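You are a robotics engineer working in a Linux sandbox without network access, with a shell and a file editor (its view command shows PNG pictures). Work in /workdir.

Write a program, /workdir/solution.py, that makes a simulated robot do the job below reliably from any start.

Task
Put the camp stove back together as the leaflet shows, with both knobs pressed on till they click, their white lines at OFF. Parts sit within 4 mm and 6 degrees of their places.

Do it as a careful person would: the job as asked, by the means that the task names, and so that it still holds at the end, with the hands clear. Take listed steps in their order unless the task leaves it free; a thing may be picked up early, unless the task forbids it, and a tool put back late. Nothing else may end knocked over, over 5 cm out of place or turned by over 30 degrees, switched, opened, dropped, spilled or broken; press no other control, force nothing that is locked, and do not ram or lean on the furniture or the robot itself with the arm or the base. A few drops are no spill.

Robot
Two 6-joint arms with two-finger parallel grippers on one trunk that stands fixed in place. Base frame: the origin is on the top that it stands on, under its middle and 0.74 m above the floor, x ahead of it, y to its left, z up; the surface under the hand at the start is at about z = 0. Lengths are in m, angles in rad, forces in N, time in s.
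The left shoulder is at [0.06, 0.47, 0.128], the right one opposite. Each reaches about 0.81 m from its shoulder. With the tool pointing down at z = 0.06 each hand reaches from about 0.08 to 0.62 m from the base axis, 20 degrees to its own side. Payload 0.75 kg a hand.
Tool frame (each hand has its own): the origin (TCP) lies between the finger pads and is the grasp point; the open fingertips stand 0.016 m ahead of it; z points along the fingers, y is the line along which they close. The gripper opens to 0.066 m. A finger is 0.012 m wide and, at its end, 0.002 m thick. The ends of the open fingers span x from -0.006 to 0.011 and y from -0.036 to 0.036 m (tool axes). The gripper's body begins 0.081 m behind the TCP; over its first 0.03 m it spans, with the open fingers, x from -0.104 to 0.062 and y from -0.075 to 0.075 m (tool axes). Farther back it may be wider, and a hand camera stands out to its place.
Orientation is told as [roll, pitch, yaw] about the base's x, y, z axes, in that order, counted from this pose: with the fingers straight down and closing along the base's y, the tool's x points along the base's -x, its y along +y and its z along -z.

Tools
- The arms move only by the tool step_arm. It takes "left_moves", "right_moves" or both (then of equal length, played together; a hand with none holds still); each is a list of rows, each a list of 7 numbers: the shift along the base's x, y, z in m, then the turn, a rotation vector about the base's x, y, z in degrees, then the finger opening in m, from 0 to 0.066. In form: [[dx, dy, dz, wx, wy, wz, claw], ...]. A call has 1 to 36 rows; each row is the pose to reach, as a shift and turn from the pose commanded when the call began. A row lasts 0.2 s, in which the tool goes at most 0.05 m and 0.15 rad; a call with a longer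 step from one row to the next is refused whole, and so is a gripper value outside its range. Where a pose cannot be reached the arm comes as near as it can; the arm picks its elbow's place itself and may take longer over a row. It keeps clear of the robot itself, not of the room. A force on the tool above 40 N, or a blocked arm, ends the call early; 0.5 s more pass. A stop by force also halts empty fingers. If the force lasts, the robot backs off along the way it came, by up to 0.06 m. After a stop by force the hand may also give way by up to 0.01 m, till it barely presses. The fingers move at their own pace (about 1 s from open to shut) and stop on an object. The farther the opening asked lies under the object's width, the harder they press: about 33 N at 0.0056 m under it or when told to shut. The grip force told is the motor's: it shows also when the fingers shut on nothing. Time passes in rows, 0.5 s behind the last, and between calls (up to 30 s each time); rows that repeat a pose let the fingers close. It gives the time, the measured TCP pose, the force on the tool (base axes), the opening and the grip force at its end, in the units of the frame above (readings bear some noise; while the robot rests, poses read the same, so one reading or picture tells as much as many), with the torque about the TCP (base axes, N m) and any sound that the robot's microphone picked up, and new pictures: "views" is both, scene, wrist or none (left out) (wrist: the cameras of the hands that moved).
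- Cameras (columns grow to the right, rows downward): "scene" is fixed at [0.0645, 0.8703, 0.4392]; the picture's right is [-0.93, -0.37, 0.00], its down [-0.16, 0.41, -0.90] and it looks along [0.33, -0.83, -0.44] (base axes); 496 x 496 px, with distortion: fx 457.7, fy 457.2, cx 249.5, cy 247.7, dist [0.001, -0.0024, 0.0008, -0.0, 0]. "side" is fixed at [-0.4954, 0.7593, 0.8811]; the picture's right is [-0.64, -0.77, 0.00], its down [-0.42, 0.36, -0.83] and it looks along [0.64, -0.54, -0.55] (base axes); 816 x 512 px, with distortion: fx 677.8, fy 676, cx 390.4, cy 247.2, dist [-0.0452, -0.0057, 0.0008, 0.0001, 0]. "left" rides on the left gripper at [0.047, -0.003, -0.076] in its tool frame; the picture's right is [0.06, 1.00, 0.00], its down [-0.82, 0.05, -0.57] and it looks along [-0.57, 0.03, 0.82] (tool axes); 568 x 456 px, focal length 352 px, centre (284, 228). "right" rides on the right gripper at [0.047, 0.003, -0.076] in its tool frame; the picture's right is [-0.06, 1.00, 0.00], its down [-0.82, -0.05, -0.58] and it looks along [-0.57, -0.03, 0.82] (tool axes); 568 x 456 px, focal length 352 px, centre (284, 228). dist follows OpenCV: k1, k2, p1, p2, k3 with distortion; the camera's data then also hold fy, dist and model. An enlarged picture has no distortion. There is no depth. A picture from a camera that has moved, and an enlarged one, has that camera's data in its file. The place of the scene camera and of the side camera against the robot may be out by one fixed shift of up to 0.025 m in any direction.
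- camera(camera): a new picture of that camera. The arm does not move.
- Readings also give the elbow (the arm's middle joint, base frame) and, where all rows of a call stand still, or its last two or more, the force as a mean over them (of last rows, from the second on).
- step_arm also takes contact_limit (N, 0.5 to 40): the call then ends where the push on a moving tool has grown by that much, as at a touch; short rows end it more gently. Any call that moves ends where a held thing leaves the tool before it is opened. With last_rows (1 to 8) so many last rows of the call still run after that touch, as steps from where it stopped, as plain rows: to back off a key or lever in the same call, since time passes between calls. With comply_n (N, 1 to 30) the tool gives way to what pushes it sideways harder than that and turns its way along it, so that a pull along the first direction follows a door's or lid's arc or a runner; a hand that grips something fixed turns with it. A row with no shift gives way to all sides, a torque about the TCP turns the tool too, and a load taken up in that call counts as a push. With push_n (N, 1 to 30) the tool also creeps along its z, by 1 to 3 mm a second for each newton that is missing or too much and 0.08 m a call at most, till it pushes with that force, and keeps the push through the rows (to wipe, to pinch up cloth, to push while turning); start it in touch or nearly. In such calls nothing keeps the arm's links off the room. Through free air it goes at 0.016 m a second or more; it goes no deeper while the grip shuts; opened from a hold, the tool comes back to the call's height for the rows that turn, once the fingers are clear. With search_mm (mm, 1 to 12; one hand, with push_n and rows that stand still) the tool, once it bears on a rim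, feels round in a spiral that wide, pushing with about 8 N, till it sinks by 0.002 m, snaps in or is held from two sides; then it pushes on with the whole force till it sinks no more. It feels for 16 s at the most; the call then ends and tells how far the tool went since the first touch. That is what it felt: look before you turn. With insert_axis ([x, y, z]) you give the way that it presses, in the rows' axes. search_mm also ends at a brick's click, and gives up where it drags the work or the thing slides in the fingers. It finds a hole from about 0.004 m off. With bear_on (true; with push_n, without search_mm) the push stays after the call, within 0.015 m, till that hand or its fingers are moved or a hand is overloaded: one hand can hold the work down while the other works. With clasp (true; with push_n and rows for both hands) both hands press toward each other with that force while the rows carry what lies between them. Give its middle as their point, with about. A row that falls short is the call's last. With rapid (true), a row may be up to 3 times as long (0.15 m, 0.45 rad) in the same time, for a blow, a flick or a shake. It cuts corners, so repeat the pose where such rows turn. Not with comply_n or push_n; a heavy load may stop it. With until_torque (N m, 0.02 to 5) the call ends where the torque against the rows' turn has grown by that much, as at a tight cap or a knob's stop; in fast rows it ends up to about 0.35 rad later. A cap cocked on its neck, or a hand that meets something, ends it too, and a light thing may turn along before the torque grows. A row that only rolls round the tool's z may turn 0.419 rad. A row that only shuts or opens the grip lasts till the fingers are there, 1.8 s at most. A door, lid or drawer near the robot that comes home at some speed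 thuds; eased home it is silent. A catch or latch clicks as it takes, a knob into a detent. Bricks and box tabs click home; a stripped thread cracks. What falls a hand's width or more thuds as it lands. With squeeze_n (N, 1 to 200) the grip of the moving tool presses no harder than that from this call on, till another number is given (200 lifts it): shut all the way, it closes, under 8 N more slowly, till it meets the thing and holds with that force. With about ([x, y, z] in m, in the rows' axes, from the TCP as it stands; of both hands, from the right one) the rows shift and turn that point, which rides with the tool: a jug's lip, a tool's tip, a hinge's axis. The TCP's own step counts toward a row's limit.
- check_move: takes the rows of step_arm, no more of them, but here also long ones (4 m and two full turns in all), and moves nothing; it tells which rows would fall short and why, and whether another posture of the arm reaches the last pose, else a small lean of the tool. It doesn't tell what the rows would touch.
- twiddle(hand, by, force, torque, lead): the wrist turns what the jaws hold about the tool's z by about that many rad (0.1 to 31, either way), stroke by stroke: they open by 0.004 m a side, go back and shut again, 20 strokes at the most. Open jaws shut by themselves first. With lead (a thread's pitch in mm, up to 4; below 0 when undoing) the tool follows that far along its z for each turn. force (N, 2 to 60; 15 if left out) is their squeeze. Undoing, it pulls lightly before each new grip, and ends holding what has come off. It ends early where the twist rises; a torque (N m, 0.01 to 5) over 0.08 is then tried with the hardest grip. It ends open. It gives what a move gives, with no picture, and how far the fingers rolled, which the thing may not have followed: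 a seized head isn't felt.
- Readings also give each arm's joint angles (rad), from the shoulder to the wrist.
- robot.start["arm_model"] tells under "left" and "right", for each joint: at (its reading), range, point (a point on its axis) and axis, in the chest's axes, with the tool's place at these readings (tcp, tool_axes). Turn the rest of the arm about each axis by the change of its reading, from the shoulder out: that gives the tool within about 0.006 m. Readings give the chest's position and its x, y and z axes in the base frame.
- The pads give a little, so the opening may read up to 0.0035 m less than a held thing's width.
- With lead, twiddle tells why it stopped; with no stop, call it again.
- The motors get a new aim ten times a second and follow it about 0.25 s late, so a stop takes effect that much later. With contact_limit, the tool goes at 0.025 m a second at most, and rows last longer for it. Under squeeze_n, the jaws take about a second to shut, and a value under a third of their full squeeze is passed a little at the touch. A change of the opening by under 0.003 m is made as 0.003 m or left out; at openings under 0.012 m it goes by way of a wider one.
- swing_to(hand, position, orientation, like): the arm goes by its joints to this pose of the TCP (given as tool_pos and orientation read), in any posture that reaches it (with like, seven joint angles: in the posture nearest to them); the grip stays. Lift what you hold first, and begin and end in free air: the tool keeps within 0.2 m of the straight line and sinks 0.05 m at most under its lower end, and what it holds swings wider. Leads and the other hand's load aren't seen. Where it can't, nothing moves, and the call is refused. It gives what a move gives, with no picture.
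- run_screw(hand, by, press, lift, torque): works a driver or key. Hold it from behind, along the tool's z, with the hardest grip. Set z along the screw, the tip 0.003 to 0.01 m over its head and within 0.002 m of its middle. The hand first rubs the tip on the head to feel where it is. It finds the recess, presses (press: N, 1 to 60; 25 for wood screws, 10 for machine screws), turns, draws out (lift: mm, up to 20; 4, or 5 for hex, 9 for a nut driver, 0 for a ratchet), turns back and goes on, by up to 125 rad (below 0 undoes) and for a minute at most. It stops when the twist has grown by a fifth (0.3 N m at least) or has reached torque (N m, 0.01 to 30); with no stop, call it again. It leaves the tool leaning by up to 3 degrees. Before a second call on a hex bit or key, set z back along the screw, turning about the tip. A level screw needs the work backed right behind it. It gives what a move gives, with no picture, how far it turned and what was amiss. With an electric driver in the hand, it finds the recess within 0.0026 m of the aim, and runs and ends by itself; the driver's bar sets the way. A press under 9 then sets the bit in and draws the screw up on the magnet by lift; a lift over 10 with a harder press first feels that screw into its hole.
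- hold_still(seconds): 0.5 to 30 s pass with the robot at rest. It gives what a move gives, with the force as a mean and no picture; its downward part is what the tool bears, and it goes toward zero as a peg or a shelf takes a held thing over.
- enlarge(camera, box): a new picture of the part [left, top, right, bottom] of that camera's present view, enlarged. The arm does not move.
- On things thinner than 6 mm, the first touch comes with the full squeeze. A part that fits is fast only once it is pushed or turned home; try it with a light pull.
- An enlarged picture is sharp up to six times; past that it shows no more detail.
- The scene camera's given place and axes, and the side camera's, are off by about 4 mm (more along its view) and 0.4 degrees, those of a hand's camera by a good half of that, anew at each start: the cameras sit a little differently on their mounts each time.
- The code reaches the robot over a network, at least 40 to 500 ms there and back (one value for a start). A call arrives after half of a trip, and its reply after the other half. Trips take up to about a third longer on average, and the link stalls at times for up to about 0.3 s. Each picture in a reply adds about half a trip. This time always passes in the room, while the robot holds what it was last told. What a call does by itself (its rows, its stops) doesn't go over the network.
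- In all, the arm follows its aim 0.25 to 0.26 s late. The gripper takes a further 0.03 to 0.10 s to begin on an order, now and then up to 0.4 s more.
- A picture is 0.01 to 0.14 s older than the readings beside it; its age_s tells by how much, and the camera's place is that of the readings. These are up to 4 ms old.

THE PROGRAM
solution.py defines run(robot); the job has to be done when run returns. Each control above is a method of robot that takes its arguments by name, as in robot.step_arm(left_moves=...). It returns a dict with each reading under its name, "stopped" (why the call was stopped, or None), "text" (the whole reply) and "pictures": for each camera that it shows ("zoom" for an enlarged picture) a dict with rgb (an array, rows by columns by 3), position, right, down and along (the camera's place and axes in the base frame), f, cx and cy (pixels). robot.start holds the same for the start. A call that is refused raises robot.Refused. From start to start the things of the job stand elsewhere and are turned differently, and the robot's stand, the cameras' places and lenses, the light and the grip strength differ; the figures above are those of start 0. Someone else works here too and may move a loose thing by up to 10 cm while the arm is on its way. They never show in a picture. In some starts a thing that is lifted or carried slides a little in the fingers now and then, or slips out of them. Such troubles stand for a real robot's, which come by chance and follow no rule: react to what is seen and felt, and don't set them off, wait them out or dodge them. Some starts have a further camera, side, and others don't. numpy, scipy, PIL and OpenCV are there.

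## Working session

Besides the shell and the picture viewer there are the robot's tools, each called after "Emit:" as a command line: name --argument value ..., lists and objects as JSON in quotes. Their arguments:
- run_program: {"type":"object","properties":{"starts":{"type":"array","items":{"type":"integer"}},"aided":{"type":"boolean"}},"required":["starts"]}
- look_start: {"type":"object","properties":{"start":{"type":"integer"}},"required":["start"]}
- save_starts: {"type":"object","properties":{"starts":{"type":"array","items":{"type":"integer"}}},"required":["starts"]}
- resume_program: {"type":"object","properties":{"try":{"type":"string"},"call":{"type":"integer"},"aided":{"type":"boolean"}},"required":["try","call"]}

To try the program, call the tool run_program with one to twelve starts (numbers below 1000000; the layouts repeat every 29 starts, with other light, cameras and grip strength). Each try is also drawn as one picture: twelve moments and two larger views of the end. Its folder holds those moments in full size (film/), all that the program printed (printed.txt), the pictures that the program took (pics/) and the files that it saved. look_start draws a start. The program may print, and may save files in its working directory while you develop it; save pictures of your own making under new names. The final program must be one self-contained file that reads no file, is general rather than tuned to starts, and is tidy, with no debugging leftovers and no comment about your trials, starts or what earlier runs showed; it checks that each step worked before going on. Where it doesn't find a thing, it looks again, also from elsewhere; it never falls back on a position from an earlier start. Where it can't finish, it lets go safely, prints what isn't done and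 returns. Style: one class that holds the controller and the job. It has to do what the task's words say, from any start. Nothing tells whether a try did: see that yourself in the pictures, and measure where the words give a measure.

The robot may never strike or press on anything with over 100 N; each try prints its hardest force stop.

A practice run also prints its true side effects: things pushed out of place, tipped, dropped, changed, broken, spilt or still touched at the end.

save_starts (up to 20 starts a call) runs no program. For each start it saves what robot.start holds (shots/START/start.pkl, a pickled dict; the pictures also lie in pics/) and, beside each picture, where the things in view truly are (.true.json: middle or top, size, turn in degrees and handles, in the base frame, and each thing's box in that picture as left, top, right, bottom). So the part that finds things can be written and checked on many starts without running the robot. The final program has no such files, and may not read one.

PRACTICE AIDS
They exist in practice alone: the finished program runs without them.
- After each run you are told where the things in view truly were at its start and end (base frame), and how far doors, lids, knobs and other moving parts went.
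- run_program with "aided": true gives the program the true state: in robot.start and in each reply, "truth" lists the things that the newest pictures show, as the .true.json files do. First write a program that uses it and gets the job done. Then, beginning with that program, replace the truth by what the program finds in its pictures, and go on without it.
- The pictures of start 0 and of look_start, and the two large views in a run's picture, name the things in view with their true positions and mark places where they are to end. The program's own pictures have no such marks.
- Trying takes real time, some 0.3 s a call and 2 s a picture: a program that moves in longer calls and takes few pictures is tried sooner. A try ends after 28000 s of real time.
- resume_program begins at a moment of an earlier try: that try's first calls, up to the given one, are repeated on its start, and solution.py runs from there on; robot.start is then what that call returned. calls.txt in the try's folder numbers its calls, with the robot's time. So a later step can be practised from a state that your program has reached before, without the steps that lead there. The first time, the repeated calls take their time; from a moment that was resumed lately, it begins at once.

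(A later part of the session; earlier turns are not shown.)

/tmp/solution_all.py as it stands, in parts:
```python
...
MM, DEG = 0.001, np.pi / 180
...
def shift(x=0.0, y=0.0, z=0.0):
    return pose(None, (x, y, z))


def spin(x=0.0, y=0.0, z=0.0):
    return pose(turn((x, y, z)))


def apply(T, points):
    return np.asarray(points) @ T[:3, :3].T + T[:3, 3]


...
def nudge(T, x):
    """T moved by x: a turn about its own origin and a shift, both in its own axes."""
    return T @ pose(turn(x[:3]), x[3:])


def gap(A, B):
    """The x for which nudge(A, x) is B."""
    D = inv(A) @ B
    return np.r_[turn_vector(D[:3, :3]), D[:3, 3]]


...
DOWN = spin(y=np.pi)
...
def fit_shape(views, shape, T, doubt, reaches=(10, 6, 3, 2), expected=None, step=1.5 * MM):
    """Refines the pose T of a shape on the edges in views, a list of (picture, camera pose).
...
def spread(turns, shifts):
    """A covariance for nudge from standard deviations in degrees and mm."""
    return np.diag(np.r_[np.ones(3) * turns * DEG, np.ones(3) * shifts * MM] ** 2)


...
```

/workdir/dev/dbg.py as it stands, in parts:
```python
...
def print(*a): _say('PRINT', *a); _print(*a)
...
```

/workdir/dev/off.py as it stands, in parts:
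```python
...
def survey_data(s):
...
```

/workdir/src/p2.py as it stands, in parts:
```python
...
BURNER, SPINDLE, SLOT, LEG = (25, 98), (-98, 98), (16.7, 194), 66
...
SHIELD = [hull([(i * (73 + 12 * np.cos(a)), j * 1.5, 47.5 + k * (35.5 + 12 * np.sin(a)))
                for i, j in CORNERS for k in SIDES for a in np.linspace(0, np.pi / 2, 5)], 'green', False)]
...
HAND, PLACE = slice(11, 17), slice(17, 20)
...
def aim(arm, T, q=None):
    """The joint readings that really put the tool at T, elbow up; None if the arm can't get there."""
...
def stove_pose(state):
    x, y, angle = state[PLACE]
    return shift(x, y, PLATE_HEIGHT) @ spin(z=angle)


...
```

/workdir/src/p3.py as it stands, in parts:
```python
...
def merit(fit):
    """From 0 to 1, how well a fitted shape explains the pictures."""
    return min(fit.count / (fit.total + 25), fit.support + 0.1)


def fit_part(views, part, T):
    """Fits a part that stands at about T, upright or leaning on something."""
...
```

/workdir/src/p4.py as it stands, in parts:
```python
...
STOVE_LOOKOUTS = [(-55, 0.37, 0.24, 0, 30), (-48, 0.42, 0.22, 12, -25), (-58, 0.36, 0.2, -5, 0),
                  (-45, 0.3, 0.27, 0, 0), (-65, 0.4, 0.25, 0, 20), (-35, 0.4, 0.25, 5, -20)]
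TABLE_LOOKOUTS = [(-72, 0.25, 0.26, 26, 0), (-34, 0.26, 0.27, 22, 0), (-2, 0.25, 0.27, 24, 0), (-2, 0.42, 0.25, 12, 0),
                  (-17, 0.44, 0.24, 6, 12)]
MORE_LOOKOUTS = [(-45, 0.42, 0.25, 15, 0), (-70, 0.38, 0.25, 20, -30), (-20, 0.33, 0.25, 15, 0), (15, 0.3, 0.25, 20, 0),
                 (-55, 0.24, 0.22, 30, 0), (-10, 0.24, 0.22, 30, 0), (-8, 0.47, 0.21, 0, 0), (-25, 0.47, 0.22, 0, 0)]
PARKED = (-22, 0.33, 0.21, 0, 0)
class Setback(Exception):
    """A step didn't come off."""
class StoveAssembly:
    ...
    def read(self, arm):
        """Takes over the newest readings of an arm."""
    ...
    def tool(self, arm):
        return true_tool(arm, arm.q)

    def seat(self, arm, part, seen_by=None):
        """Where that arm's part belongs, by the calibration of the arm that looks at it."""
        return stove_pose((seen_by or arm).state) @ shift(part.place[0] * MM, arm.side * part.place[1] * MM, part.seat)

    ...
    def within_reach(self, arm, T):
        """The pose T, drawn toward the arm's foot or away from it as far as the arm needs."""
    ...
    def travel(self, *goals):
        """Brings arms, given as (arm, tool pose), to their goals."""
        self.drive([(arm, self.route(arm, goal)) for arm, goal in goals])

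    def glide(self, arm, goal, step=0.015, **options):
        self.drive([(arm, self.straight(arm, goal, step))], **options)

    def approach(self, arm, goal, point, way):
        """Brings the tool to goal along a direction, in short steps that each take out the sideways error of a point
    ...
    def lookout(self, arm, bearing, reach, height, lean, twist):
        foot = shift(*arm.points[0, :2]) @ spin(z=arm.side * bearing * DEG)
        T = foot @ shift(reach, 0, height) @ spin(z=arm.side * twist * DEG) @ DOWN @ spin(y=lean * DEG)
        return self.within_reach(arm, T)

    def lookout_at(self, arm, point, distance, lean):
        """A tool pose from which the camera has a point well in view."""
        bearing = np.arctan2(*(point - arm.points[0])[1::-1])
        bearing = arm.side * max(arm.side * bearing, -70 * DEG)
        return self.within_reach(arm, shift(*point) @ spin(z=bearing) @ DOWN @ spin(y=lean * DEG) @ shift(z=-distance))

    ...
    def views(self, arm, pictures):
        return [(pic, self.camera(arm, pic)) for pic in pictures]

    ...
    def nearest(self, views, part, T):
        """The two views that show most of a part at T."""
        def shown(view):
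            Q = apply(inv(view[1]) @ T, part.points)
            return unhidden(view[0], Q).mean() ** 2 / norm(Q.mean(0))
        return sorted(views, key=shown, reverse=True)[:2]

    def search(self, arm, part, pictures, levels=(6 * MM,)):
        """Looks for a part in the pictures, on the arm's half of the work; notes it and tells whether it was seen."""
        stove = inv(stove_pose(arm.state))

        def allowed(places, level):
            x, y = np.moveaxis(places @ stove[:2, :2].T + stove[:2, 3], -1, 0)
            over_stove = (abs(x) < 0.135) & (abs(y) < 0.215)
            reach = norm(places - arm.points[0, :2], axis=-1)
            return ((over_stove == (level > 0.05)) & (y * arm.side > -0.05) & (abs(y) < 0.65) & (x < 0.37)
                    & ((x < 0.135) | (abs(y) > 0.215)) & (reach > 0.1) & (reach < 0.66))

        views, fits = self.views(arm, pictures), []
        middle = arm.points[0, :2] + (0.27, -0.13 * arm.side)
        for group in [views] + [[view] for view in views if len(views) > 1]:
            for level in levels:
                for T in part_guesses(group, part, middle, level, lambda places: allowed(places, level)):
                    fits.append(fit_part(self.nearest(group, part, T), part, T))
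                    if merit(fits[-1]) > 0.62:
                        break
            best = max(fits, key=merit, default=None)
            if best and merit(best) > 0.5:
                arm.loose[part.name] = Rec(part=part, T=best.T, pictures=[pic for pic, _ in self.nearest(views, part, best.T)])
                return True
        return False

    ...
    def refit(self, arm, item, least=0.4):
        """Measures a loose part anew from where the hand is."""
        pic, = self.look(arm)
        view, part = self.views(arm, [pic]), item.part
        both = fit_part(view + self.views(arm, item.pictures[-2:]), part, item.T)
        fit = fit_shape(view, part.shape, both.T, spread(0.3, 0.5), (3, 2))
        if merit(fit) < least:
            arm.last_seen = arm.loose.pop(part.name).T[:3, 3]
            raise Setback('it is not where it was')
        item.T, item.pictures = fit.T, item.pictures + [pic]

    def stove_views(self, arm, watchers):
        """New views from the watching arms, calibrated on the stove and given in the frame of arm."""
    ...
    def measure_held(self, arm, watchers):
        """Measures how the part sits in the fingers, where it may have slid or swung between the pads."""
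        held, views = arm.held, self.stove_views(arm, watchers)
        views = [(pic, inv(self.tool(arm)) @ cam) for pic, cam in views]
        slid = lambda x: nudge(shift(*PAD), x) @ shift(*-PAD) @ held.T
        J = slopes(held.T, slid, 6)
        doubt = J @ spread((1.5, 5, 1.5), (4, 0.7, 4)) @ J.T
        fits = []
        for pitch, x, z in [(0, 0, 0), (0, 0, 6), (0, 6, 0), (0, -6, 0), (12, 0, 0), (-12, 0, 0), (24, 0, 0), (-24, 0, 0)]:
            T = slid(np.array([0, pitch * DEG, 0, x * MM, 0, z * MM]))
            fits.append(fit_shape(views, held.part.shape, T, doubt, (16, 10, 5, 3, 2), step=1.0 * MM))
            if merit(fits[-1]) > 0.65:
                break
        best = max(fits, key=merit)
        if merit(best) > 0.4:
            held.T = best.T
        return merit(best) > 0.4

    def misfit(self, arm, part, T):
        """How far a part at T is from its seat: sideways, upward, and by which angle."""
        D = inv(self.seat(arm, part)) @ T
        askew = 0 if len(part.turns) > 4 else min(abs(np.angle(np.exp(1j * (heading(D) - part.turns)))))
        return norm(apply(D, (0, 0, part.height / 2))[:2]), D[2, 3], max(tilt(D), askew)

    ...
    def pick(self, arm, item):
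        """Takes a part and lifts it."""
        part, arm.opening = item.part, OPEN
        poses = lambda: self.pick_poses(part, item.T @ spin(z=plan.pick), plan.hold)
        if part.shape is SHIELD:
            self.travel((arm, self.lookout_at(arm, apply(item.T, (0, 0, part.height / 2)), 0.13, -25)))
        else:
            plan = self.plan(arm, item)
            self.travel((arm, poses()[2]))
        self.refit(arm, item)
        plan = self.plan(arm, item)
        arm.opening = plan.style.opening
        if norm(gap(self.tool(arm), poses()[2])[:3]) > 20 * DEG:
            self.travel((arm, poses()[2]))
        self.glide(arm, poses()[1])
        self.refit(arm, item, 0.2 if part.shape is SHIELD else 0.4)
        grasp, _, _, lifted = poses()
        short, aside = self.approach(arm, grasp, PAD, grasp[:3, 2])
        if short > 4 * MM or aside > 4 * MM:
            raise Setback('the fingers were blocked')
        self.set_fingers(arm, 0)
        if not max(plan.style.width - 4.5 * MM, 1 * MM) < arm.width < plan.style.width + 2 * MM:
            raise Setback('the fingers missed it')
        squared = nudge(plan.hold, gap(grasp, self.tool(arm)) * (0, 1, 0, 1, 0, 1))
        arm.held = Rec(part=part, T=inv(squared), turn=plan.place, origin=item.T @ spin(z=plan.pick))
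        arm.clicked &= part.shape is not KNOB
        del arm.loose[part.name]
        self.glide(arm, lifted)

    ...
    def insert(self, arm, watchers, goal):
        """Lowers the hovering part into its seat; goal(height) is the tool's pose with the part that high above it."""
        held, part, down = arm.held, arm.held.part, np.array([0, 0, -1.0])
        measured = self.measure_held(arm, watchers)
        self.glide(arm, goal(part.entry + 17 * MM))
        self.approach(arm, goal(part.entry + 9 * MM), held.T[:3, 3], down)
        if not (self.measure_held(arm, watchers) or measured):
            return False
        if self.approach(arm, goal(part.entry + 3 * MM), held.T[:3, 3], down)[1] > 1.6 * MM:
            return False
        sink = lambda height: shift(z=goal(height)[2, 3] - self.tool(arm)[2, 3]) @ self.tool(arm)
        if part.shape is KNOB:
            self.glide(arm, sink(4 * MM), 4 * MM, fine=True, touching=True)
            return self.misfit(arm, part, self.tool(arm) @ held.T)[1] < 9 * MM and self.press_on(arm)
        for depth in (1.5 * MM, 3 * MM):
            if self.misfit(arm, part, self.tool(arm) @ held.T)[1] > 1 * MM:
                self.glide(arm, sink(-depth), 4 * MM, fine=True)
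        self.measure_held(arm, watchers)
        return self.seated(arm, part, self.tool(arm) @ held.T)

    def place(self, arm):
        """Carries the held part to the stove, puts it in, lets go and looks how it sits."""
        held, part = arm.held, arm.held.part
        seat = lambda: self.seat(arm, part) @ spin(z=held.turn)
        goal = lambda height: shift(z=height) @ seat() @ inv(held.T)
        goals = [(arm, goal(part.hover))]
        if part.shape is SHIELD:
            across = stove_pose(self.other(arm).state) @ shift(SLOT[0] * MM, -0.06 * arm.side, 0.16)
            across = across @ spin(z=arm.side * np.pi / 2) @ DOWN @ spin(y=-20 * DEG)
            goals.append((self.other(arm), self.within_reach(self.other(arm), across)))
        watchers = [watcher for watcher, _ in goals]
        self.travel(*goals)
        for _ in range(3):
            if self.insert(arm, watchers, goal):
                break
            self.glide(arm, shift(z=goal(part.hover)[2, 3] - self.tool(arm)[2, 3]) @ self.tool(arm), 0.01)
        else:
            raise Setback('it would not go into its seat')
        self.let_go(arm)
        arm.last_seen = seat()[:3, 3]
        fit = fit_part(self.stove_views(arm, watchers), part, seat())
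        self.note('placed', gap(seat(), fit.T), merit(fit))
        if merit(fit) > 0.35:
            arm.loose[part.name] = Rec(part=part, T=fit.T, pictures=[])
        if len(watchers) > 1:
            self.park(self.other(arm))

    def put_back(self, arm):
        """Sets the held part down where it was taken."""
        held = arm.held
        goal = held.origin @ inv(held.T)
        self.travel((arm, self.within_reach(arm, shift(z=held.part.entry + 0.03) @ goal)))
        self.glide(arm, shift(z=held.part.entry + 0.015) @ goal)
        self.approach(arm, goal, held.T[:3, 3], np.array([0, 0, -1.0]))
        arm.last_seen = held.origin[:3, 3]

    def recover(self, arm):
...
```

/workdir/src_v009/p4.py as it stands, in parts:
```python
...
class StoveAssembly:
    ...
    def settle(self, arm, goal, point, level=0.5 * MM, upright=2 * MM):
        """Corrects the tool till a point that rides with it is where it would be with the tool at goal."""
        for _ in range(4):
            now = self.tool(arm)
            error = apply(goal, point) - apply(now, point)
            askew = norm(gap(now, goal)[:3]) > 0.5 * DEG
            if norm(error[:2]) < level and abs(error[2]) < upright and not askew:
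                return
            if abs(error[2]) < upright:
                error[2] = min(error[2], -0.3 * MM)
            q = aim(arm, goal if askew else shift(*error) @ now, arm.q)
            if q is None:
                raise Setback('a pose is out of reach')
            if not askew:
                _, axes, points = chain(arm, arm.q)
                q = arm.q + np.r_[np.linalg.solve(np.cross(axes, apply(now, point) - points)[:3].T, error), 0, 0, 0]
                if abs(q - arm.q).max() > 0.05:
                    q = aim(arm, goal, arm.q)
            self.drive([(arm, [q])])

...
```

```bash
cd /workdir && python - <<'E'
def sub(f,a,b):
    s=open(f).read(); assert s.count(a)==1,(f,a,s.count(a)); open(f,'w').write(s.replace(a,b))
p2,p3,p4='src/p2.py','src/p3.py','src/p4.py'
open(p3,'a').write('''

def fit_face(view, part, T):
    """Fits a flat part in a view of its face, which tells well only how it lies within its own plane."""
    fit = fit_shape([view], part.shape, T, spread((0.3, 5, 0.3), (4, 3, 4)), (16, 10, 5, 3, 2), step=1.0 * MM)
    moved = gap(T, fit.T)
    fit.T, fit.support = nudge(T, moved * (0, 1, 0, 1, 0, 1)), fit.support * (abs(moved[4]) < 7 * MM)
    return fit
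''')
sub(p4,'''            fits.append(fit_shape(views, held.part.shape, T, doubt, (16, 10, 5, 3, 2), step=1.0 * MM))
''','''            fits.append(fit_face(views[1], held.part, T) if held.part.shape is SHIELD else
                        fit_shape(views, held.part.shape, T, doubt, (16, 10, 5, 3, 2), step=1.0 * MM))
''')
sub(p4,'''        for depth in (1.5 * MM, 3 * MM):
''','''        if part.shape is SHIELD:
            self.glide(arm, sink(part.entry - 9 * MM), 4 * MM, fine=True)
            self.measure_held(arm, watchers)
            _, up, angle = self.misfit(arm, part, self.tool(arm) @ held.T)
            if up > part.entry - 4 * MM or angle > 4 * DEG:
                return False
            self.approach(arm, goal(5 * MM), held.T[:3, 3], down)
        for depth in (1.5 * MM, 3 * MM):
''')
sub(p4,'''        for _ in range(3):
            if self.insert(''','''        for _ in range(4):
            if self.insert(''')
sub(p4,'''        fit = fit_part(self.stove_views(arm, watchers), part, seat())
''','''        views = self.stove_views(arm, watchers)
        fit = fit_face(views[1], part, seat()) if part.shape is SHIELD else fit_part(views, part, seat())
''')
sub(p4,'''        arm.last_seen = held.origin[:3, 3]
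''','''        arm.loose[held.part.name] = Rec(part=held.part, T=held.origin, pictures=[])
''')
sub(p4,'''            arm.last_seen = arm.loose.pop(part.name).T[:3, 3]
            raise Setback('it is not where it was')
''','''            arm.last_seen = arm.loose.pop(part.name).T[:3, 3]
            self.search(arm, part, [pic])
            raise Setback('it is not where it was')
''')
sub(p4,'''            self.travel((arm, self.lookout_at(arm, apply(item.T, (0, 0, part.height / 2)), 0.13, -25)))
''','''            self.travel((arm, self.lookout_at(arm, apply(item.T, (0, 0, part.height / 2)), 0.13, -25)))
''')
E
cat > /tmp/t1.py <<'E'
exec(open('/workdir/dev/off.py').read())
for s in (2,7,13,28):
  for S,arm,pics,parts,oks in survey_data(s):
    bad=[v for v in STOVE_LOOKOUTS+TABLE_LOOKOUTS+MORE_LOOKOUTS+[PARKED] if aim(arm,S.lookout(arm,*v)) is None]
    across = stove_pose(arm.state) @ shift(SLOT[0] * MM, 0.06 * arm.side, 0.16)@ spin(z=-arm.side * np.pi / 2) @ DOWN @ spin(y=-20 * DEG)
    T=S.within_reach(arm,across)
    print(s,arm.name,arm.state[PLACE]*1000,bad,(T-across)[:3,3]*1000,aim(arm,T), arm.limits[:,4])
E
python /tmp/t1.py; python dev/t/plan.py 2 4 7 28 6 2>&1 | cut -c1-200
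```

```text
2 left [378.63 -55.12  11.81] [(-72, 0.25, 0.26, 26, 0), (-2, 0.25, 0.27, 24, 0), (-45, 0.42, 0.25, 15, 0)] [-3.5   4.87  0.  ] [ 0.85  0.6   0.75  0.14  1.57 -0.58] [-1.83  2.14]
2 right [364.87 -33.36  16.49] [] [0. 0. 0.] [ 0.75  0.31  1.21  0.23  1.36 -0.95] [-1.83  2.14]
7 left [321.4  -48.04 -20.12] [] [0. 0. 0.] [ 0.95  0.44  1.02  0.13  1.41 -0.68] [-1.83  2.14]
7 right [331.58 -49.27 -25.63] [] [0. 0. 0.] [ 0.77  0.15  1.44  0.37  1.25 -0.75] [-1.83  2.14]
13 left [378.62 -39.83   0.38] [] [0. 0. 0.] [ 0.85  0.58  0.78  0.21  1.53 -0.64] [-1.83  2.14]
13 right [376.16 -38.51   1.2 ] [] [0. 0. 0.] [ 0.74  0.32  1.2   0.26  1.38 -0.87] [-1.83  2.14]
28 left [329.01  19.24  14.83] [] [0. 0. 0.] [ 0.84  0.24  1.31  0.31  1.3  -0.74] [-1.83  2.14]
28 right [335.42  10.63  -8.47] [(-70, 0.38, 0.25, 20, -30)] [0. 0. 0.] [ 0.89  0.34  1.18  0.2   1.38 -0.65] [-1.83  2.14]
2 l ++-- 6,6,2 t0/0 | 6,7,-3 t5/0 | 8,7,0 t1/0 | 17,6,-1 t8/5 | 16,6,-1 t1/0 | 21,5,-2 t9/0 | -8,1,20 t4/0 1.9
         w4 -0 -30 -30 | w48 10 -34 -150 | w54 -10 -29 -45 | w57 -10 -14 -45 | w6 -10 0 -90 | w11 -0 -0 0 | w3 -0 -91 0 0.4
2 r ++++ -1,0,-0 t0/0 | -1,-0,-2 t2/0 | -2,0,0 t1/0 | -1,-0,-1 t6/5 | -1,0,-1 t0/0 | -1,1,1 t8/0 | 1,-0,-4 t0/0 0.9
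         w4 -0 33 45 | w48 10 67 45 | w54 -0 -3 45 | w57 -0 39 45 | w6 -0 1 0 | w11 -0 -88 0 | w3 -10 91 0 0.5
4 l ++++ -1,-0,0 t0/0 | 2,-0,4 t4/0 | -0,-0,-1 t3/0 | -0,-0,-2 t5/0 | -1,0,-0 t0/0 | -1,0,0 t1/0 | -2,-0,2 t1/0 0.9
         w4 -0 -15 -45 | w48 10 0 -30 | w54 -0 7 -45 | w57 -0 -54 -45 | w6 -0 9 -90 | w11 -0 4 0 | w3 -20 -81 0 0.3
4 r ++++ -1,0,-3 t0/0 | -1,-0,-2 t9/12 | -1,-0,-3 t0/0 | -0,0,-3 t0/0 | -1,0,-3 t0/0 | 1,-0,-4 t3/0 | -1,0,-2 t0/0 0.9
         w4 -0 31 45 | w48 10 2 -15 | w54 -0 12 45 | w57 -0 50 45 | w6 -10 -2 90 | w36 -10 -11 -150 | w3 -20 88 0 1.0
7 l ++++ -1,0,-1 t1/0 | -0,-1,4 t3/0 | -0,-0,-2 t0/0 | -1,0,-2 t5/0 | -0,-0,-1 t0/0 | -1,0,0 t1/0 | -249,-156,-4 t2/0 1.0
         w4 -0 -30 -45 | w48 -0 -60 -60 | w54 -0 -16 -60 | w57 -0 -61 -45 | w6 -10 2 -90 | w11 -0 -17 180 | w3 -0 -1 0 0.3
7 r ++++ -2,-1,-0 t1/0 | -3,1,-1 t1/0 | -2,-3,-3 t12/3 | -1,-2,-4 t9/0 | -1,-1,-4 t0/0 | -2,-0,-3 t2/0 | -4,0,1 t0/0 0.8
         w4 -0 30 60 | w48 10 55 45 | w54 -0 -46 45 | w57 -0 -89 45 | w6 -0 2 90 | w11 -10 43 180 | w3 -0 92 0 0.5
28 l ++++ -1,-1,-3 t3/0 | -5,2,-10 t8/0 | -1,-0,-4 t7/0 | -0,0,-7 t1/0 | -0,-1,-2 t0/0 | -0,0,-3 t3/0 | -10,0,16 t3/0 1.2
         w4 -0 -15 -45 | w48 10 -2 -45 | w54 -0 10 -45 | w57 -0 -66 -45 | w6 -0 -4 -90 | w11 20 -152 0 | w3 -0 -95 0 0.9
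28 r ++++ -1,-0,-1 t1/0 | -1,-0,1 t2/0 | -1,-1,-0 t0/0 | -1,-1,-2 t5/5 | -1,-0,-1 t0/0 | 1,-1,-4 t19/19 | -1,-0,-3 t0/0 0.9
         w4 -0 30 45 | w48 10 10 45 | w54 -0 2 45 | w57 -0 41 45 | w6 -0 -0 90 | w36 10 65 -120 | w3 -0 89 0 1.0
6 l ++++ -1,0,-1 t0/0 | -1,-0,-1 t1/0 | -1,1,-2 t0/0 | -1,-1,-2 t2/0 | -0,-1,-2 t0/0 | -2,-1,1 t1/0 | -0,-2,-3 t1/0 1.0
         w4 -0 -18 -45 | w48 20 -39 15 | w54 -0 1 -45 | w57 -0 -67 -45 | w6 -0 2 -90 | w11 -0 2 0 | w3 -20 -87 0 0.5
6 r ++++ -1,-0,-3 t0/0 | -1,-0,-3 t2/0 | -1,-0,-2 t2/0 | -1,-0,-5 t16/21 | -1,0,-2 t0/0 | -0,0,-2 t0/0 | 1,1,-4 t0/0 1.0
         w4 -0 46 60 | w48 -0 47 45 | w54 -0 3 45 | w57 10 66 -15 | w6 -10 -0 90 | w11 -0 60 180 | w3 -10 89 0 0.4
```

```bash
cd /workdir && python - <<'E'
def sub(f,a,b):
    s=open(f).read(); assert s.count(a)==1,(f,a,s.count(a)); open(f,'w').write(s.replace(a,b))
p2,p3,p4='src/p2.py','src/p3.py','src/p4.py'
sub(p4,'''        foot = shift(*arm.points[0, :2]) @ spin(z=arm.side * bearing * DEG)
        T = foot @ shift(reach, 0, height) @ spin(z=arm.side * twist * DEG) @ DOWN @ spin(y=lean * DEG)
        return self.within_reach(arm, T)
''','''        """The tool's pose for a lookout; it leans less where the wrist can't bend so far."""
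        foot = shift(*arm.points[0, :2]) @ spin(z=arm.side * bearing * DEG)
        upright = foot @ shift(reach, 0, height) @ spin(z=arm.side * twist * DEG) @ DOWN
        poses = [self.within_reach(arm, upright @ spin(y=(lean - less) * DEG)) for less in (0, 4, 8, 12, 16)]
        return next((T for T in poses if aim(arm, T) is not None), poses[-1])
''')
sub(p4,'''            over_stove = (abs(x) < 0.135) & (abs(y) < 0.215)
            reach = norm(places - arm.points[0, :2], axis=-1)
            return ((over_stove == (level > 0.05)) & (y * arm.side > -0.05) & (abs(y) < 0.65) & (x < 0.37)
                    & ((x < 0.135) | (abs(y) > 0.215)) & (reach > 0.1) & (reach < 0.66))
''','''            borne = (abs(x) < 0.135) & (abs(y) < 0.215) if level > 0.05 else (x < -0.14) | (abs(y) > 0.222)
            reach = norm(places - arm.points[0, :2], axis=-1)
            return borne & (y * arm.side > -0.05) & (abs(y) < 0.65) & (x < 0.37) & (reach > 0.1) & (reach < 0.66)
''')
sub(p4,'''                    fits.append(fit_part(self.nearest(group, part, T), part, T))
                    if merit(fits[-1]) > 0.62:
                        break
''','''                    fit = fit_part(self.nearest(group, part, T), part, T)
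                    if allowed(fit.T[:2, 3], level):
                        fits.append(fit)
                        if merit(fit) > 0.62:
                            break
''')
E
python /tmp/t1.py | cut -c1-80; python dev/t/plan.py 7 | cut -c1-200; dev/build.sh
```

```text
2 left [378.63 -55.12  11.81] [] [-3.5   4.87  0.  ] [ 0.85  0.6   0.75  0.14  1
2 right [364.87 -33.36  16.49] [] [0. 0. 0.] [ 0.75  0.31  1.21  0.23  1.36 -0.9
7 left [321.4  -48.04 -20.12] [] [0. 0. 0.] [ 0.95  0.44  1.02  0.13  1.41 -0.68
7 right [331.58 -49.27 -25.63] [] [0. 0. 0.] [ 0.77  0.15  1.44  0.37  1.25 -0.7
13 left [378.62 -39.83   0.38] [] [0. 0. 0.] [ 0.85  0.58  0.78  0.21  1.53 -0.6
13 right [376.16 -38.51   1.2 ] [] [0. 0. 0.] [ 0.74  0.32  1.2   0.26  1.38 -0.
28 left [329.01  19.24  14.83] [] [0. 0. 0.] [ 0.84  0.24  1.31  0.31  1.3  -0.7
28 right [335.42  10.63  -8.47] [] [0. 0. 0.] [ 0.89  0.34  1.18  0.2   1.38 -0.
7 l ++++ -1,0,-1 t1/0 | -0,-1,4 t3/0 | -0,-0,-2 t0/0 | -1,0,-2 t5/0 | -0,-0,-1 t0/0 | -1,0,0 t1/0 | None 1.3
         w4 -0 -30 -45 | w48 -0 -60 -60 | w54 -0 -16 -60 | w57 -0 -61 -45 | w6 -10 2 -90 | w11 -0 -17 180 0.2
7 r ++++ -2,-1,-0 t1/0 | -3,1,-1 t1/0 | -2,-3,-3 t12/3 | -1,-2,-4 t9/0 | -1,-1,-4 t0/0 | -2,-0,-3 t2/0 | -4,0,1 t0/0 0.8
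         w4 -0 30 60 | w48 10 55 45 | w54 -0 -46 45 | w57 -0 -89 45 | w6 -0 2 90 | w11 -10 43 180 | w3 -0 92 0 0.5
1388 solution.py
```

Emit:
run_program --starts '[0,2,7,11,12,20,28,6]'

```text
start 0: the program ran to its end; ended at 554 s after 477 calls; force stops 0; side effects: none; picture: runs/017_start0/film.png
truly, at the start (base frame, m): steel drip ring middle [0.281, 0.28, 0.017], turned 89.0 degrees; grey burner base middle [0.216, 0.382, 0.015], turned -101.0 degrees; brass flame ring middle [0.344, 0.409, 0.019], turned -91.0 degrees; black burner disc middle [0.424, 0.407, 0.018], turned -91.0 degrees; black pan support middle [0.476, 0.276, 0.042], turned -91.0 degrees; green wind shield middle [0.589, 0.314, 0.056], turned -1.0 degrees; steel drip ring middle [0.326, -0.354, 0.017], turned -93.0 degrees; grey burner base middle [0.104, -0.302, 0.01], turned -42.0 degrees; brass flame ring middle [0.229, -0.516, 0.013], turned 29.0 degrees; black burner disc middle [0.433, -0.495, 0.018], turned -93.0 degrees; black pan support middle [0.496, -0.368, 0.042], turned -93.0 degrees; green wind shield middle [0.605, -0.414, 0.056], turned -3.0 degrees; red gas knob middle [0.542, 0.409, 0.021], turned -177.0 degrees; red gas knob middle [0.532, -0.529, 0.021], turned -106.0 degrees; green camp stove middle [0.374, -0.039, 0.048], turned -90.0 degrees; left stove parts board middle [0.417, 0.317, 0.017], turned -91.0 degrees
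truly, at the end (base frame, m): steel drip ring middle [0.401, 0.06, 0.069], turned 77.0 degrees; grey burner base middle [0.402, 0.06, 0.08], turned -63.0 degrees; brass flame ring middle [0.402, 0.06, 0.092], turned -120.0 degrees; black burner disc middle [0.401, 0.061, 0.102], turned -74.0 degrees; black pan support middle [0.403, 0.06, 0.094], turned -180.0 degrees; green wind shield middle [0.395, 0.156, 0.108], turned 90.0 degrees; steel drip ring middle [0.401, -0.137, 0.069], turned -72.0 degrees; grey burner base middle [0.402, -0.137, 0.08], turned -69.0 degrees; brass flame ring middle [0.401, -0.137, 0.092], turned 66.0 degrees; black burner disc middle [0.401, -0.138, 0.102], turned -111.0 degrees; black pan support middle [0.402, -0.138, 0.094], turned -90.0 degrees; green wind shield middle [0.393, -0.231, 0.108], turned -90.0 degrees; red gas knob middle [0.279, 0.059, 0.073], turned -90.0 degrees; red gas knob middle [0.279, -0.137, 0.073], turned -90.0 degrees; left stove parts board middle [0.417, 0.317, 0.017], turned -91.0 degrees; right stove parts board middle [0.433, -0.405, 0.017], turned -93.0 degrees
The stove is assembled.

start 2: the program ran to its end; ended at 1345 s after 1290 calls; force stops 0; side effects: none; picture: runs/017_start2/film.png
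truly, at the start (base frame, m): steel drip ring middle [0.314, 0.281, 0.017], turned -90.0 degrees; grey burner base middle [0.159, 0.355, 0.01], turned 100.0 degrees; brass flame ring middle [0.284, 0.39, 0.017], turned 25.0 degrees; black burner disc middle [0.386, 0.423, 0.017], turned 171.0 degrees; black pan support middle [0.484, 0.286, 0.042], turned -90.0 degrees; green wind shield middle [0.596, 0.326, 0.056], turned 0.0 degrees; steel drip ring middle [0.314, -0.359, 0.017], turned -90.0 degrees; grey burner base middle [0.121, -0.284, 0.01], turned 85.0 degrees; brass flame ring middle [0.349, -0.494, 0.019], turned -90.0 degrees; black burner disc middle [0.59, -0.542, 0.008], turned 94.0 degrees; black pan support middle [0.484, -0.364, 0.042], turned -90.0 degrees; green wind shield middle [0.596, -0.404, 0.056], turned 0.0 degrees; red gas knob middle [0.509, 0.416, 0.021], turned -90.0 degrees; red gas knob middle [0.501, -0.512, 0.021], turned -180.0 degrees; green camp stove middle [0.374, -0.039, 0.048], turned -90.0 degrees; left stove parts board middle [0.424, 0.326, 0.017], turned -90.0 degrees
truly, at the end (base frame, m): steel drip ring middle [0.401, 0.061, 0.069], turned -104.0 degrees; grey burner base middle [0.402, 0.061, 0.08], turned 95.0 degrees; brass flame ring middle [0.402, 0.06, 0.092], turned -1.0 degrees; black burner disc middle [0.402, 0.059, 0.102], turned 134.0 degrees; black pan support middle [0.401, 0.06, 0.094], turned 179.0 degrees; green wind shield middle [0.596, 0.326, 0.056], turned 0.0 degrees; steel drip ring middle [0.399, -0.135, 0.069], turned -37.0 degrees; grey burner base middle [0.398, -0.135, 0.08], turned 69.0 degrees; brass flame ring middle [0.399, -0.135, 0.092], turned -60.0 degrees; black burner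 disc middle [0.399, -0.136, 0.102], turned 81.0 degrees; black pan support middle [0.398, -0.135, 0.094], turned -1.0 degrees; green wind shield middle [0.596, -0.404, 0.056], turned 0.0 degrees; red gas knob middle [0.5, 0.418, 0.021], turned -92.0 degrees; red gas knob middle [0.501, -0.512, 0.021], turned -180.0 degrees; left stove parts board middle [0.424, 0.326, 0.017], turned -90.0 degrees; right stove parts board middle [0.424, -0.404, 0.017], turned -90.0 degrees
Stopped: left knob: it would not go into its seat
Not done: left knob, right knob, left wind shield, right wind shield

start 7: the program ran to its end; ended at 665 s after 459 calls; force stops 0; side effects: none; picture: runs/017_start7/film.png
truly, at the start (base frame, m): steel drip ring middle [0.281, 0.268, 0.017], turned 4.0 degrees; grey burner base middle [0.138, 0.323, 0.01], turned -54.0 degrees; brass flame ring middle [0.321, 0.421, 0.019], turned -87.0 degrees; black burner disc middle [0.401, 0.425, 0.018], turned -87.0 degrees; black pan support middle [0.462, 0.298, 0.042], turned -87.0 degrees; green wind shield middle [0.572, 0.344, 0.056], turned 3.0 degrees; steel drip ring middle [0.271, -0.41, 0.017], turned -87.0 degrees; grey burner base middle [0.097, -0.265, 0.01], turned -18.0 degrees; brass flame ring middle [0.273, -0.517, 0.017], turned 111.0 degrees; black burner disc middle [0.393, -0.538, 0.018], turned -87.0 degrees; black pan support middle [0.441, -0.405, 0.042], turned -87.0 degrees; green wind shield middle [0.555, -0.438, 0.056], turned 3.0 degrees; red gas knob middle [0.485, 0.411, 0.021], turned 74.0 degrees; red gas knob middle [0.496, -0.526, 0.021], turned 132.0 degrees; green camp stove middle [0.324, -0.039, 0.048], turned -90.0 degrees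; stove leaflet middle [0.578, -0.03, 0.133], turned -91.0 degrees
truly, at the end (base frame, m): steel drip ring middle [0.352, 0.06, 0.069], turned -11.0 degrees; grey burner base middle [0.351, 0.059, 0.08], turned -59.0 degrees; brass flame ring middle [0.351, 0.059, 0.092], turned -124.0 degrees; black burner disc middle [0.352, 0.06, 0.102], turned -83.0 degrees; black pan support middle [0.353, 0.058, 0.094], turned 180.0 degrees; green wind shield middle [0.343, 0.155, 0.108], turned 90.0 degrees; steel drip ring middle [0.352, -0.137, 0.069], turned -62.0 degrees; grey burner base middle [0.352, -0.137, 0.08], turned -17.0 degrees; brass flame ring middle [0.352, -0.137, 0.092], turned 149.0 degrees; black burner disc middle [0.351, -0.137, 0.102], turned -102.0 degrees; black pan support middle [0.351, -0.137, 0.094], turned 0.0 degrees; green wind shield middle [0.345, -0.232, 0.108], turned 90.0 degrees; red gas knob middle [0.229, 0.059, 0.073], turned -90.0 degrees; red gas knob middle [0.229, -0.137, 0.073], turned -90.0 degrees; left stove parts board middle [0.4, 0.335, 0.017], turned -87.0 degrees; right stove parts board middle [0.383, -0.448, 0.017], turned -87.0 degrees
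The stove is assembled.

start 11: the program ran to its end; ended at 560 s after 462 calls; force stops 0; side effects: none; picture: runs/017_start11/film.png
truly, at the start (base frame, m): steel drip ring middle [0.248, 0.322, 0.017], turned -134.0 degrees; grey burner base middle [0.206, 0.485, 0.018], turned 19.0 degrees; brass flame ring middle [0.311, 0.469, 0.019], turned -91.0 degrees; black burner disc middle [0.391, 0.467, 0.018], turned -91.0 degrees; black pan support middle [0.454, 0.322, 0.042], turned 168.0 degrees; green wind shield middle [0.556, 0.374, 0.056], turned -1.0 degrees; steel drip ring middle [0.264, -0.309, 0.017], turned -90.0 degrees; grey burner base middle [0.064, -0.334, 0.01], turned 91.0 degrees; brass flame ring middle [0.245, -0.472, 0.017], turned 111.0 degrees; black burner disc middle [0.379, -0.444, 0.018], turned -90.0 degrees; black pan support middle [0.434, -0.314, 0.042], turned -90.0 degrees; green wind shield middle [0.546, -0.354, 0.056], turned 0.0 degrees; red gas knob middle [0.471, 0.465, 0.021], turned -91.0 degrees; red gas knob middle [0.488, -0.439, 0.021], turned 109.0 degrees; green camp stove middle [0.324, 0.011, 0.048], turned -90.0 degrees; stove leaflet middle [0.589, 0.011, 0.133], turned -90.0 degrees
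truly, at the end (base frame, m): steel drip ring middle [0.351, 0.109, 0.069], turned -160.0 degrees; grey burner base middle [0.352, 0.109, 0.08], turned -13.0 degrees; black burner disc middle [0.351, 0.109, 0.102], turned -148.0 degrees; black pan support middle [0.353, 0.108, 0.094], turned 90.0 degrees; green wind shield middle [0.344, 0.205, 0.108], turned 90.0 degrees; steel drip ring middle [0.351, -0.087, 0.069], turned -84.0 degrees; grey burner base middle [0.352, -0.086, 0.08], turned 24.0 degrees; brass flame ring middle [0.351, -0.086, 0.092], turned 152.0 degrees; black burner disc middle [0.351, -0.087, 0.102], turned -95.0 degrees; black pan support middle [0.353, -0.087, 0.094], turned 0.0 degrees; green wind shield middle [0.344, -0.183, 0.108], turned -90.0 degrees; red gas knob middle [0.229, 0.109, 0.073], turned -91.0 degrees; red gas knob middle [0.229, -0.087, 0.073], turned -89.0 degrees; left stove parts board middle [0.384, 0.377, 0.017], turned -91.0 degrees; right stove parts board middle [0.375, -0.354, 0.017], turned -90.0 degrees; green camp stove middle [0.324, 0.011, 0.048], turned -90.0 degrees
The stove is assembled.

start 12: the program ran to its end; ended at 579 s after 442 calls; force stops 0; side effects: none; picture: runs/017_start12/film.png
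truly, at the start (base frame, m): steel drip ring middle [0.2, 0.334, 0.017], turned 84.0 degrees; grey burner base middle [0.195, 0.469, 0.018], turned 142.0 degrees; brass flame ring middle [0.3, 0.465, 0.019], turned -88.0 degrees; black burner disc middle [0.38, 0.468, 0.018], turned -88.0 degrees; black pan support middle [0.427, 0.315, 0.042], turned 99.0 degrees; green wind shield middle [0.55, 0.385, 0.056], turned 2.0 degrees; steel drip ring middle [0.29, -0.308, 0.017], turned -92.0 degrees; grey burner base middle [0.24, -0.442, 0.018], turned -92.0 degrees; brass flame ring middle [0.32, -0.444, 0.019], turned -92.0 degrees; black burner disc middle [0.494, -0.458, 0.016], turned 92.0 degrees; black pan support middle [0.459, -0.319, 0.042], turned -92.0 degrees; green wind shield middle [0.57, -0.363, 0.056], turned -2.0 degrees; red gas knob middle [0.491, 0.489, 0.021], turned 14.0 degrees; red gas knob middle [0.565, -0.487, 0.021], turned -4.0 degrees; green camp stove middle [0.324, 0.011, 0.048], turned -90.0 degrees; left stove parts board middle [0.378, 0.378, 0.017], turned -88.0 degrees
truly, at the end (base frame, m): steel drip ring middle [0.352, 0.108, 0.069], turned 59.0 degrees; grey burner base middle [0.352, 0.109, 0.08], turned 145.0 degrees; brass flame ring middle [0.352, 0.109, 0.092], turned -138.0 degrees; black burner disc middle [0.352, 0.11, 0.102], turned -143.0 degrees; black pan support middle [0.351, 0.109, 0.094], turned 0.0 degrees; green wind shield middle [0.345, 0.204, 0.108], turned 90.0 degrees; steel drip ring middle [0.351, -0.087, 0.069], turned -78.0 degrees; grey burner base middle [0.352, -0.087, 0.08], turned -41.0 degrees; brass flame ring middle [0.352, -0.088, 0.092], turned -32.0 degrees; black burner disc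 middle [0.352, -0.088, 0.102], turned 81.0 degrees; black pan support middle [0.351, -0.087, 0.094], turned 0.0 degrees; green wind shield middle [0.343, -0.183, 0.108], turned -90.0 degrees; red gas knob middle [0.229, 0.109, 0.073], turned -90.0 degrees; red gas knob middle [0.229, -0.087, 0.073], turned -90.0 degrees; left stove parts board middle [0.378, 0.378, 0.017], turned -88.0 degrees; right stove parts board middle [0.4, -0.358, 0.017], turned -92.0 degrees
The stove is assembled.

start 20: the program ran to its end; ended at 825 s after 518 calls; force stops 0; side effects: none; picture: runs/017_start20/film.png
truly, at the start (base frame, m): steel drip ring middle [0.202, 0.315, 0.017], turned 106.0 degrees; grey burner base middle [0.215, 0.491, 0.018], turned 13.0 degrees; brass flame ring middle [0.299, 0.466, 0.019], turned -90.0 degrees; black burner disc middle [0.379, 0.466, 0.018], turned -90.0 degrees; black pan support middle [0.434, 0.336, 0.042], turned -90.0 degrees; green wind shield middle [0.546, 0.376, 0.056], turned 0.0 degrees; steel drip ring middle [0.282, -0.299, 0.017], turned -94.0 degrees; grey burner base middle [0.091, -0.196, 0.01], turned 179.0 degrees; brass flame ring middle [0.253, -0.445, 0.017], turned 55.0 degrees; black burner disc middle [0.388, -0.442, 0.018], turned -94.0 degrees; black pan support middle [0.451, -0.316, 0.042], turned -94.0 degrees; green wind shield middle [0.56, -0.363, 0.056], turned -4.0 degrees; red gas knob middle [0.459, 0.466, 0.021], turned -90.0 degrees; red gas knob middle [0.459, -0.477, 0.021], turned 16.0 degrees; green camp stove middle [0.324, 0.011, 0.048], turned -90.0 degrees; left stove parts board middle [0.374, 0.376, 0.017], turned -90.0 degrees
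truly, at the end (base frame, m): steel drip ring middle [0.352, 0.108, 0.069], turned 98.0 degrees; grey burner base middle [0.352, 0.11, 0.08], turned -44.0 degrees; brass flame ring middle [0.352, 0.11, 0.092], turned -135.0 degrees; black burner disc middle [0.352, 0.11, 0.102], turned -77.0 degrees; black pan support middle [0.352, 0.11, 0.094], turned 180.0 degrees; green wind shield middle [0.343, 0.205, 0.108], turned 90.0 degrees; steel drip ring middle [0.352, -0.087, 0.069], turned -74.0 degrees; grey burner base middle [0.351, -0.087, 0.08], turned -158.0 degrees; brass flame ring middle [0.351, -0.087, 0.092], turned 92.0 degrees; black burner disc middle [0.352, -0.087, 0.102], turned -104.0 degrees; black pan support middle [0.352, -0.088, 0.094], turned 0.0 degrees; green wind shield middle [0.343, -0.184, 0.108], turned -90.0 degrees; red gas knob middle [0.229, 0.109, 0.073], turned -90.0 degrees; red gas knob middle [0.229, -0.087, 0.073], turned -90.0 degrees; left stove parts board middle [0.374, 0.376, 0.017], turned -90.0 degrees; right stove parts board middle [0.389, -0.352, 0.017], turned -94.0 degrees
The stove is assembled.

start 28: the program ran to its end; ended at 638 s after 530 calls; force stops 1, the hardest at 46 N; side effects: none; picture: runs/017_start28/film.png
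truly, at the start (base frame, m): steel drip ring middle [0.235, 0.35, 0.017], turned -49.0 degrees; grey burner base middle [0.215, 0.484, 0.018], turned -167.0 degrees; brass flame ring middle [0.325, 0.481, 0.019], turned -95.0 degrees; black burner disc middle [0.404, 0.474, 0.018], turned -95.0 degrees; black pan support middle [0.448, 0.34, 0.042], turned -95.0 degrees; green wind shield middle [0.563, 0.37, 0.056], turned -5.0 degrees; steel drip ring middle [0.264, -0.309, 0.017], turned -90.0 degrees; grey burner base middle [0.219, -0.444, 0.018], turned -90.0 degrees; brass flame ring middle [0.299, -0.444, 0.019], turned -90.0 degrees; black burner disc middle [0.533, -0.492, 0.008], turned -80.0 degrees; black pan support middle [0.434, -0.314, 0.042], turned -90.0 degrees; green wind shield middle [0.546, -0.354, 0.056], turned 0.0 degrees; red gas knob middle [0.515, 0.446, 0.021], turned 116.0 degrees; red gas knob middle [0.468, -0.49, 0.018], turned 96.0 degrees; green camp stove middle [0.324, 0.011, 0.048], turned -90.0 degrees; stove leaflet middle [0.583, 0.013, 0.133], turned -92.0 degrees
truly, at the end (base frame, m): steel drip ring middle [0.353, 0.11, 0.069], turned -78.0 degrees; grey burner base middle [0.352, 0.109, 0.08], turned 135.0 degrees; brass flame ring middle [0.352, 0.11, 0.092], turned -140.0 degrees; black burner disc middle [0.352, 0.109, 0.102], turned -79.0 degrees; black pan support middle [0.353, 0.109, 0.094], turned -180.0 degrees; green wind shield middle [0.344, 0.205, 0.108], turned 90.0 degrees; steel drip ring middle [0.352, -0.087, 0.069], turned -78.0 degrees; grey burner base middle [0.353, -0.087, 0.08], turned -56.0 degrees; brass flame ring middle [0.353, -0.087, 0.092], turned -46.0 degrees; black burner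 disc middle [0.353, -0.087, 0.102], turned -82.0 degrees; black pan support middle [0.354, -0.087, 0.094], turned 0.0 degrees; green wind shield middle [0.344, -0.184, 0.108], turned -90.0 degrees; red gas knob middle [0.229, 0.109, 0.073], turned -90.0 degrees; red gas knob middle [0.23, -0.087, 0.073], turned -90.0 degrees; right stove parts board middle [0.375, -0.354, 0.017], turned -90.0 degrees; left stove parts board middle [0.392, 0.385, 0.017], turned -95.0 degrees
The stove is assembled.

start 6: the program ran to its end; ended at 564 s after 489 calls; force stops 0; side effects: none; picture: runs/017_start6/film.png
truly, at the start (base frame, m): steel drip ring middle [0.325, 0.329, 0.017], turned -87.0 degrees; grey burner base middle [0.162, 0.375, 0.01], turned 87.0 degrees; brass flame ring middle [0.354, 0.465, 0.019], turned -87.0 degrees; black burner disc middle [0.434, 0.469, 0.018], turned -87.0 degrees; black pan support middle [0.494, 0.342, 0.042], turned -87.0 degrees; green wind shield middle [0.605, 0.387, 0.056], turned 3.0 degrees; steel drip ring middle [0.324, -0.307, 0.017], turned 83.0 degrees; grey burner base middle [0.189, -0.21, 0.01], turned 141.0 degrees; brass flame ring middle [0.274, -0.471, 0.017], turned -74.0 degrees; black burner disc middle [0.44, -0.49, 0.012], turned -105.0 degrees; black pan support middle [0.484, -0.314, 0.042], turned -90.0 degrees; green wind shield middle [0.596, -0.354, 0.056], turned 0.0 degrees; red gas knob middle [0.514, 0.473, 0.021], turned -87.0 degrees; red gas knob middle [0.55, -0.465, 0.021], turned 149.0 degrees; green camp stove middle [0.374, 0.011, 0.048], turned -90.0 degrees; left stove parts board middle [0.433, 0.379, 0.017], turned -87.0 degrees
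truly, at the end (base frame, m): steel drip ring middle [0.402, 0.11, 0.069], turned -101.0 degrees; grey burner base middle [0.403, 0.109, 0.08], turned 128.0 degrees; brass flame ring middle [0.402, 0.109, 0.092], turned -130.0 degrees; black burner disc middle [0.401, 0.11, 0.102], turned -84.0 degrees; black pan support middle [0.401, 0.11, 0.094], turned -180.0 degrees; green wind shield middle [0.393, 0.205, 0.108], turned 90.0 degrees; steel drip ring middle [0.401, -0.088, 0.069], turned 103.0 degrees; grey burner base middle [0.402, -0.087, 0.08], turned 144.0 degrees; brass flame ring middle [0.402, -0.088, 0.092], turned -23.0 degrees; black burner disc middle [0.402, -0.088, 0.102], turned 169.0 degrees; black pan support middle [0.401, -0.087, 0.094], turned 0.0 degrees; green wind shield middle [0.393, -0.183, 0.108], turned -90.0 degrees; red gas knob middle [0.279, 0.109, 0.073], turned -91.0 degrees; red gas knob middle [0.279, -0.087, 0.073], turned -90.0 degrees; right stove parts board middle [0.424, -0.354, 0.017], turned -90.0 degrees; left stove parts board middle [0.433, 0.379, 0.017], turned -87.0 degrees
The stove is assembled.
```

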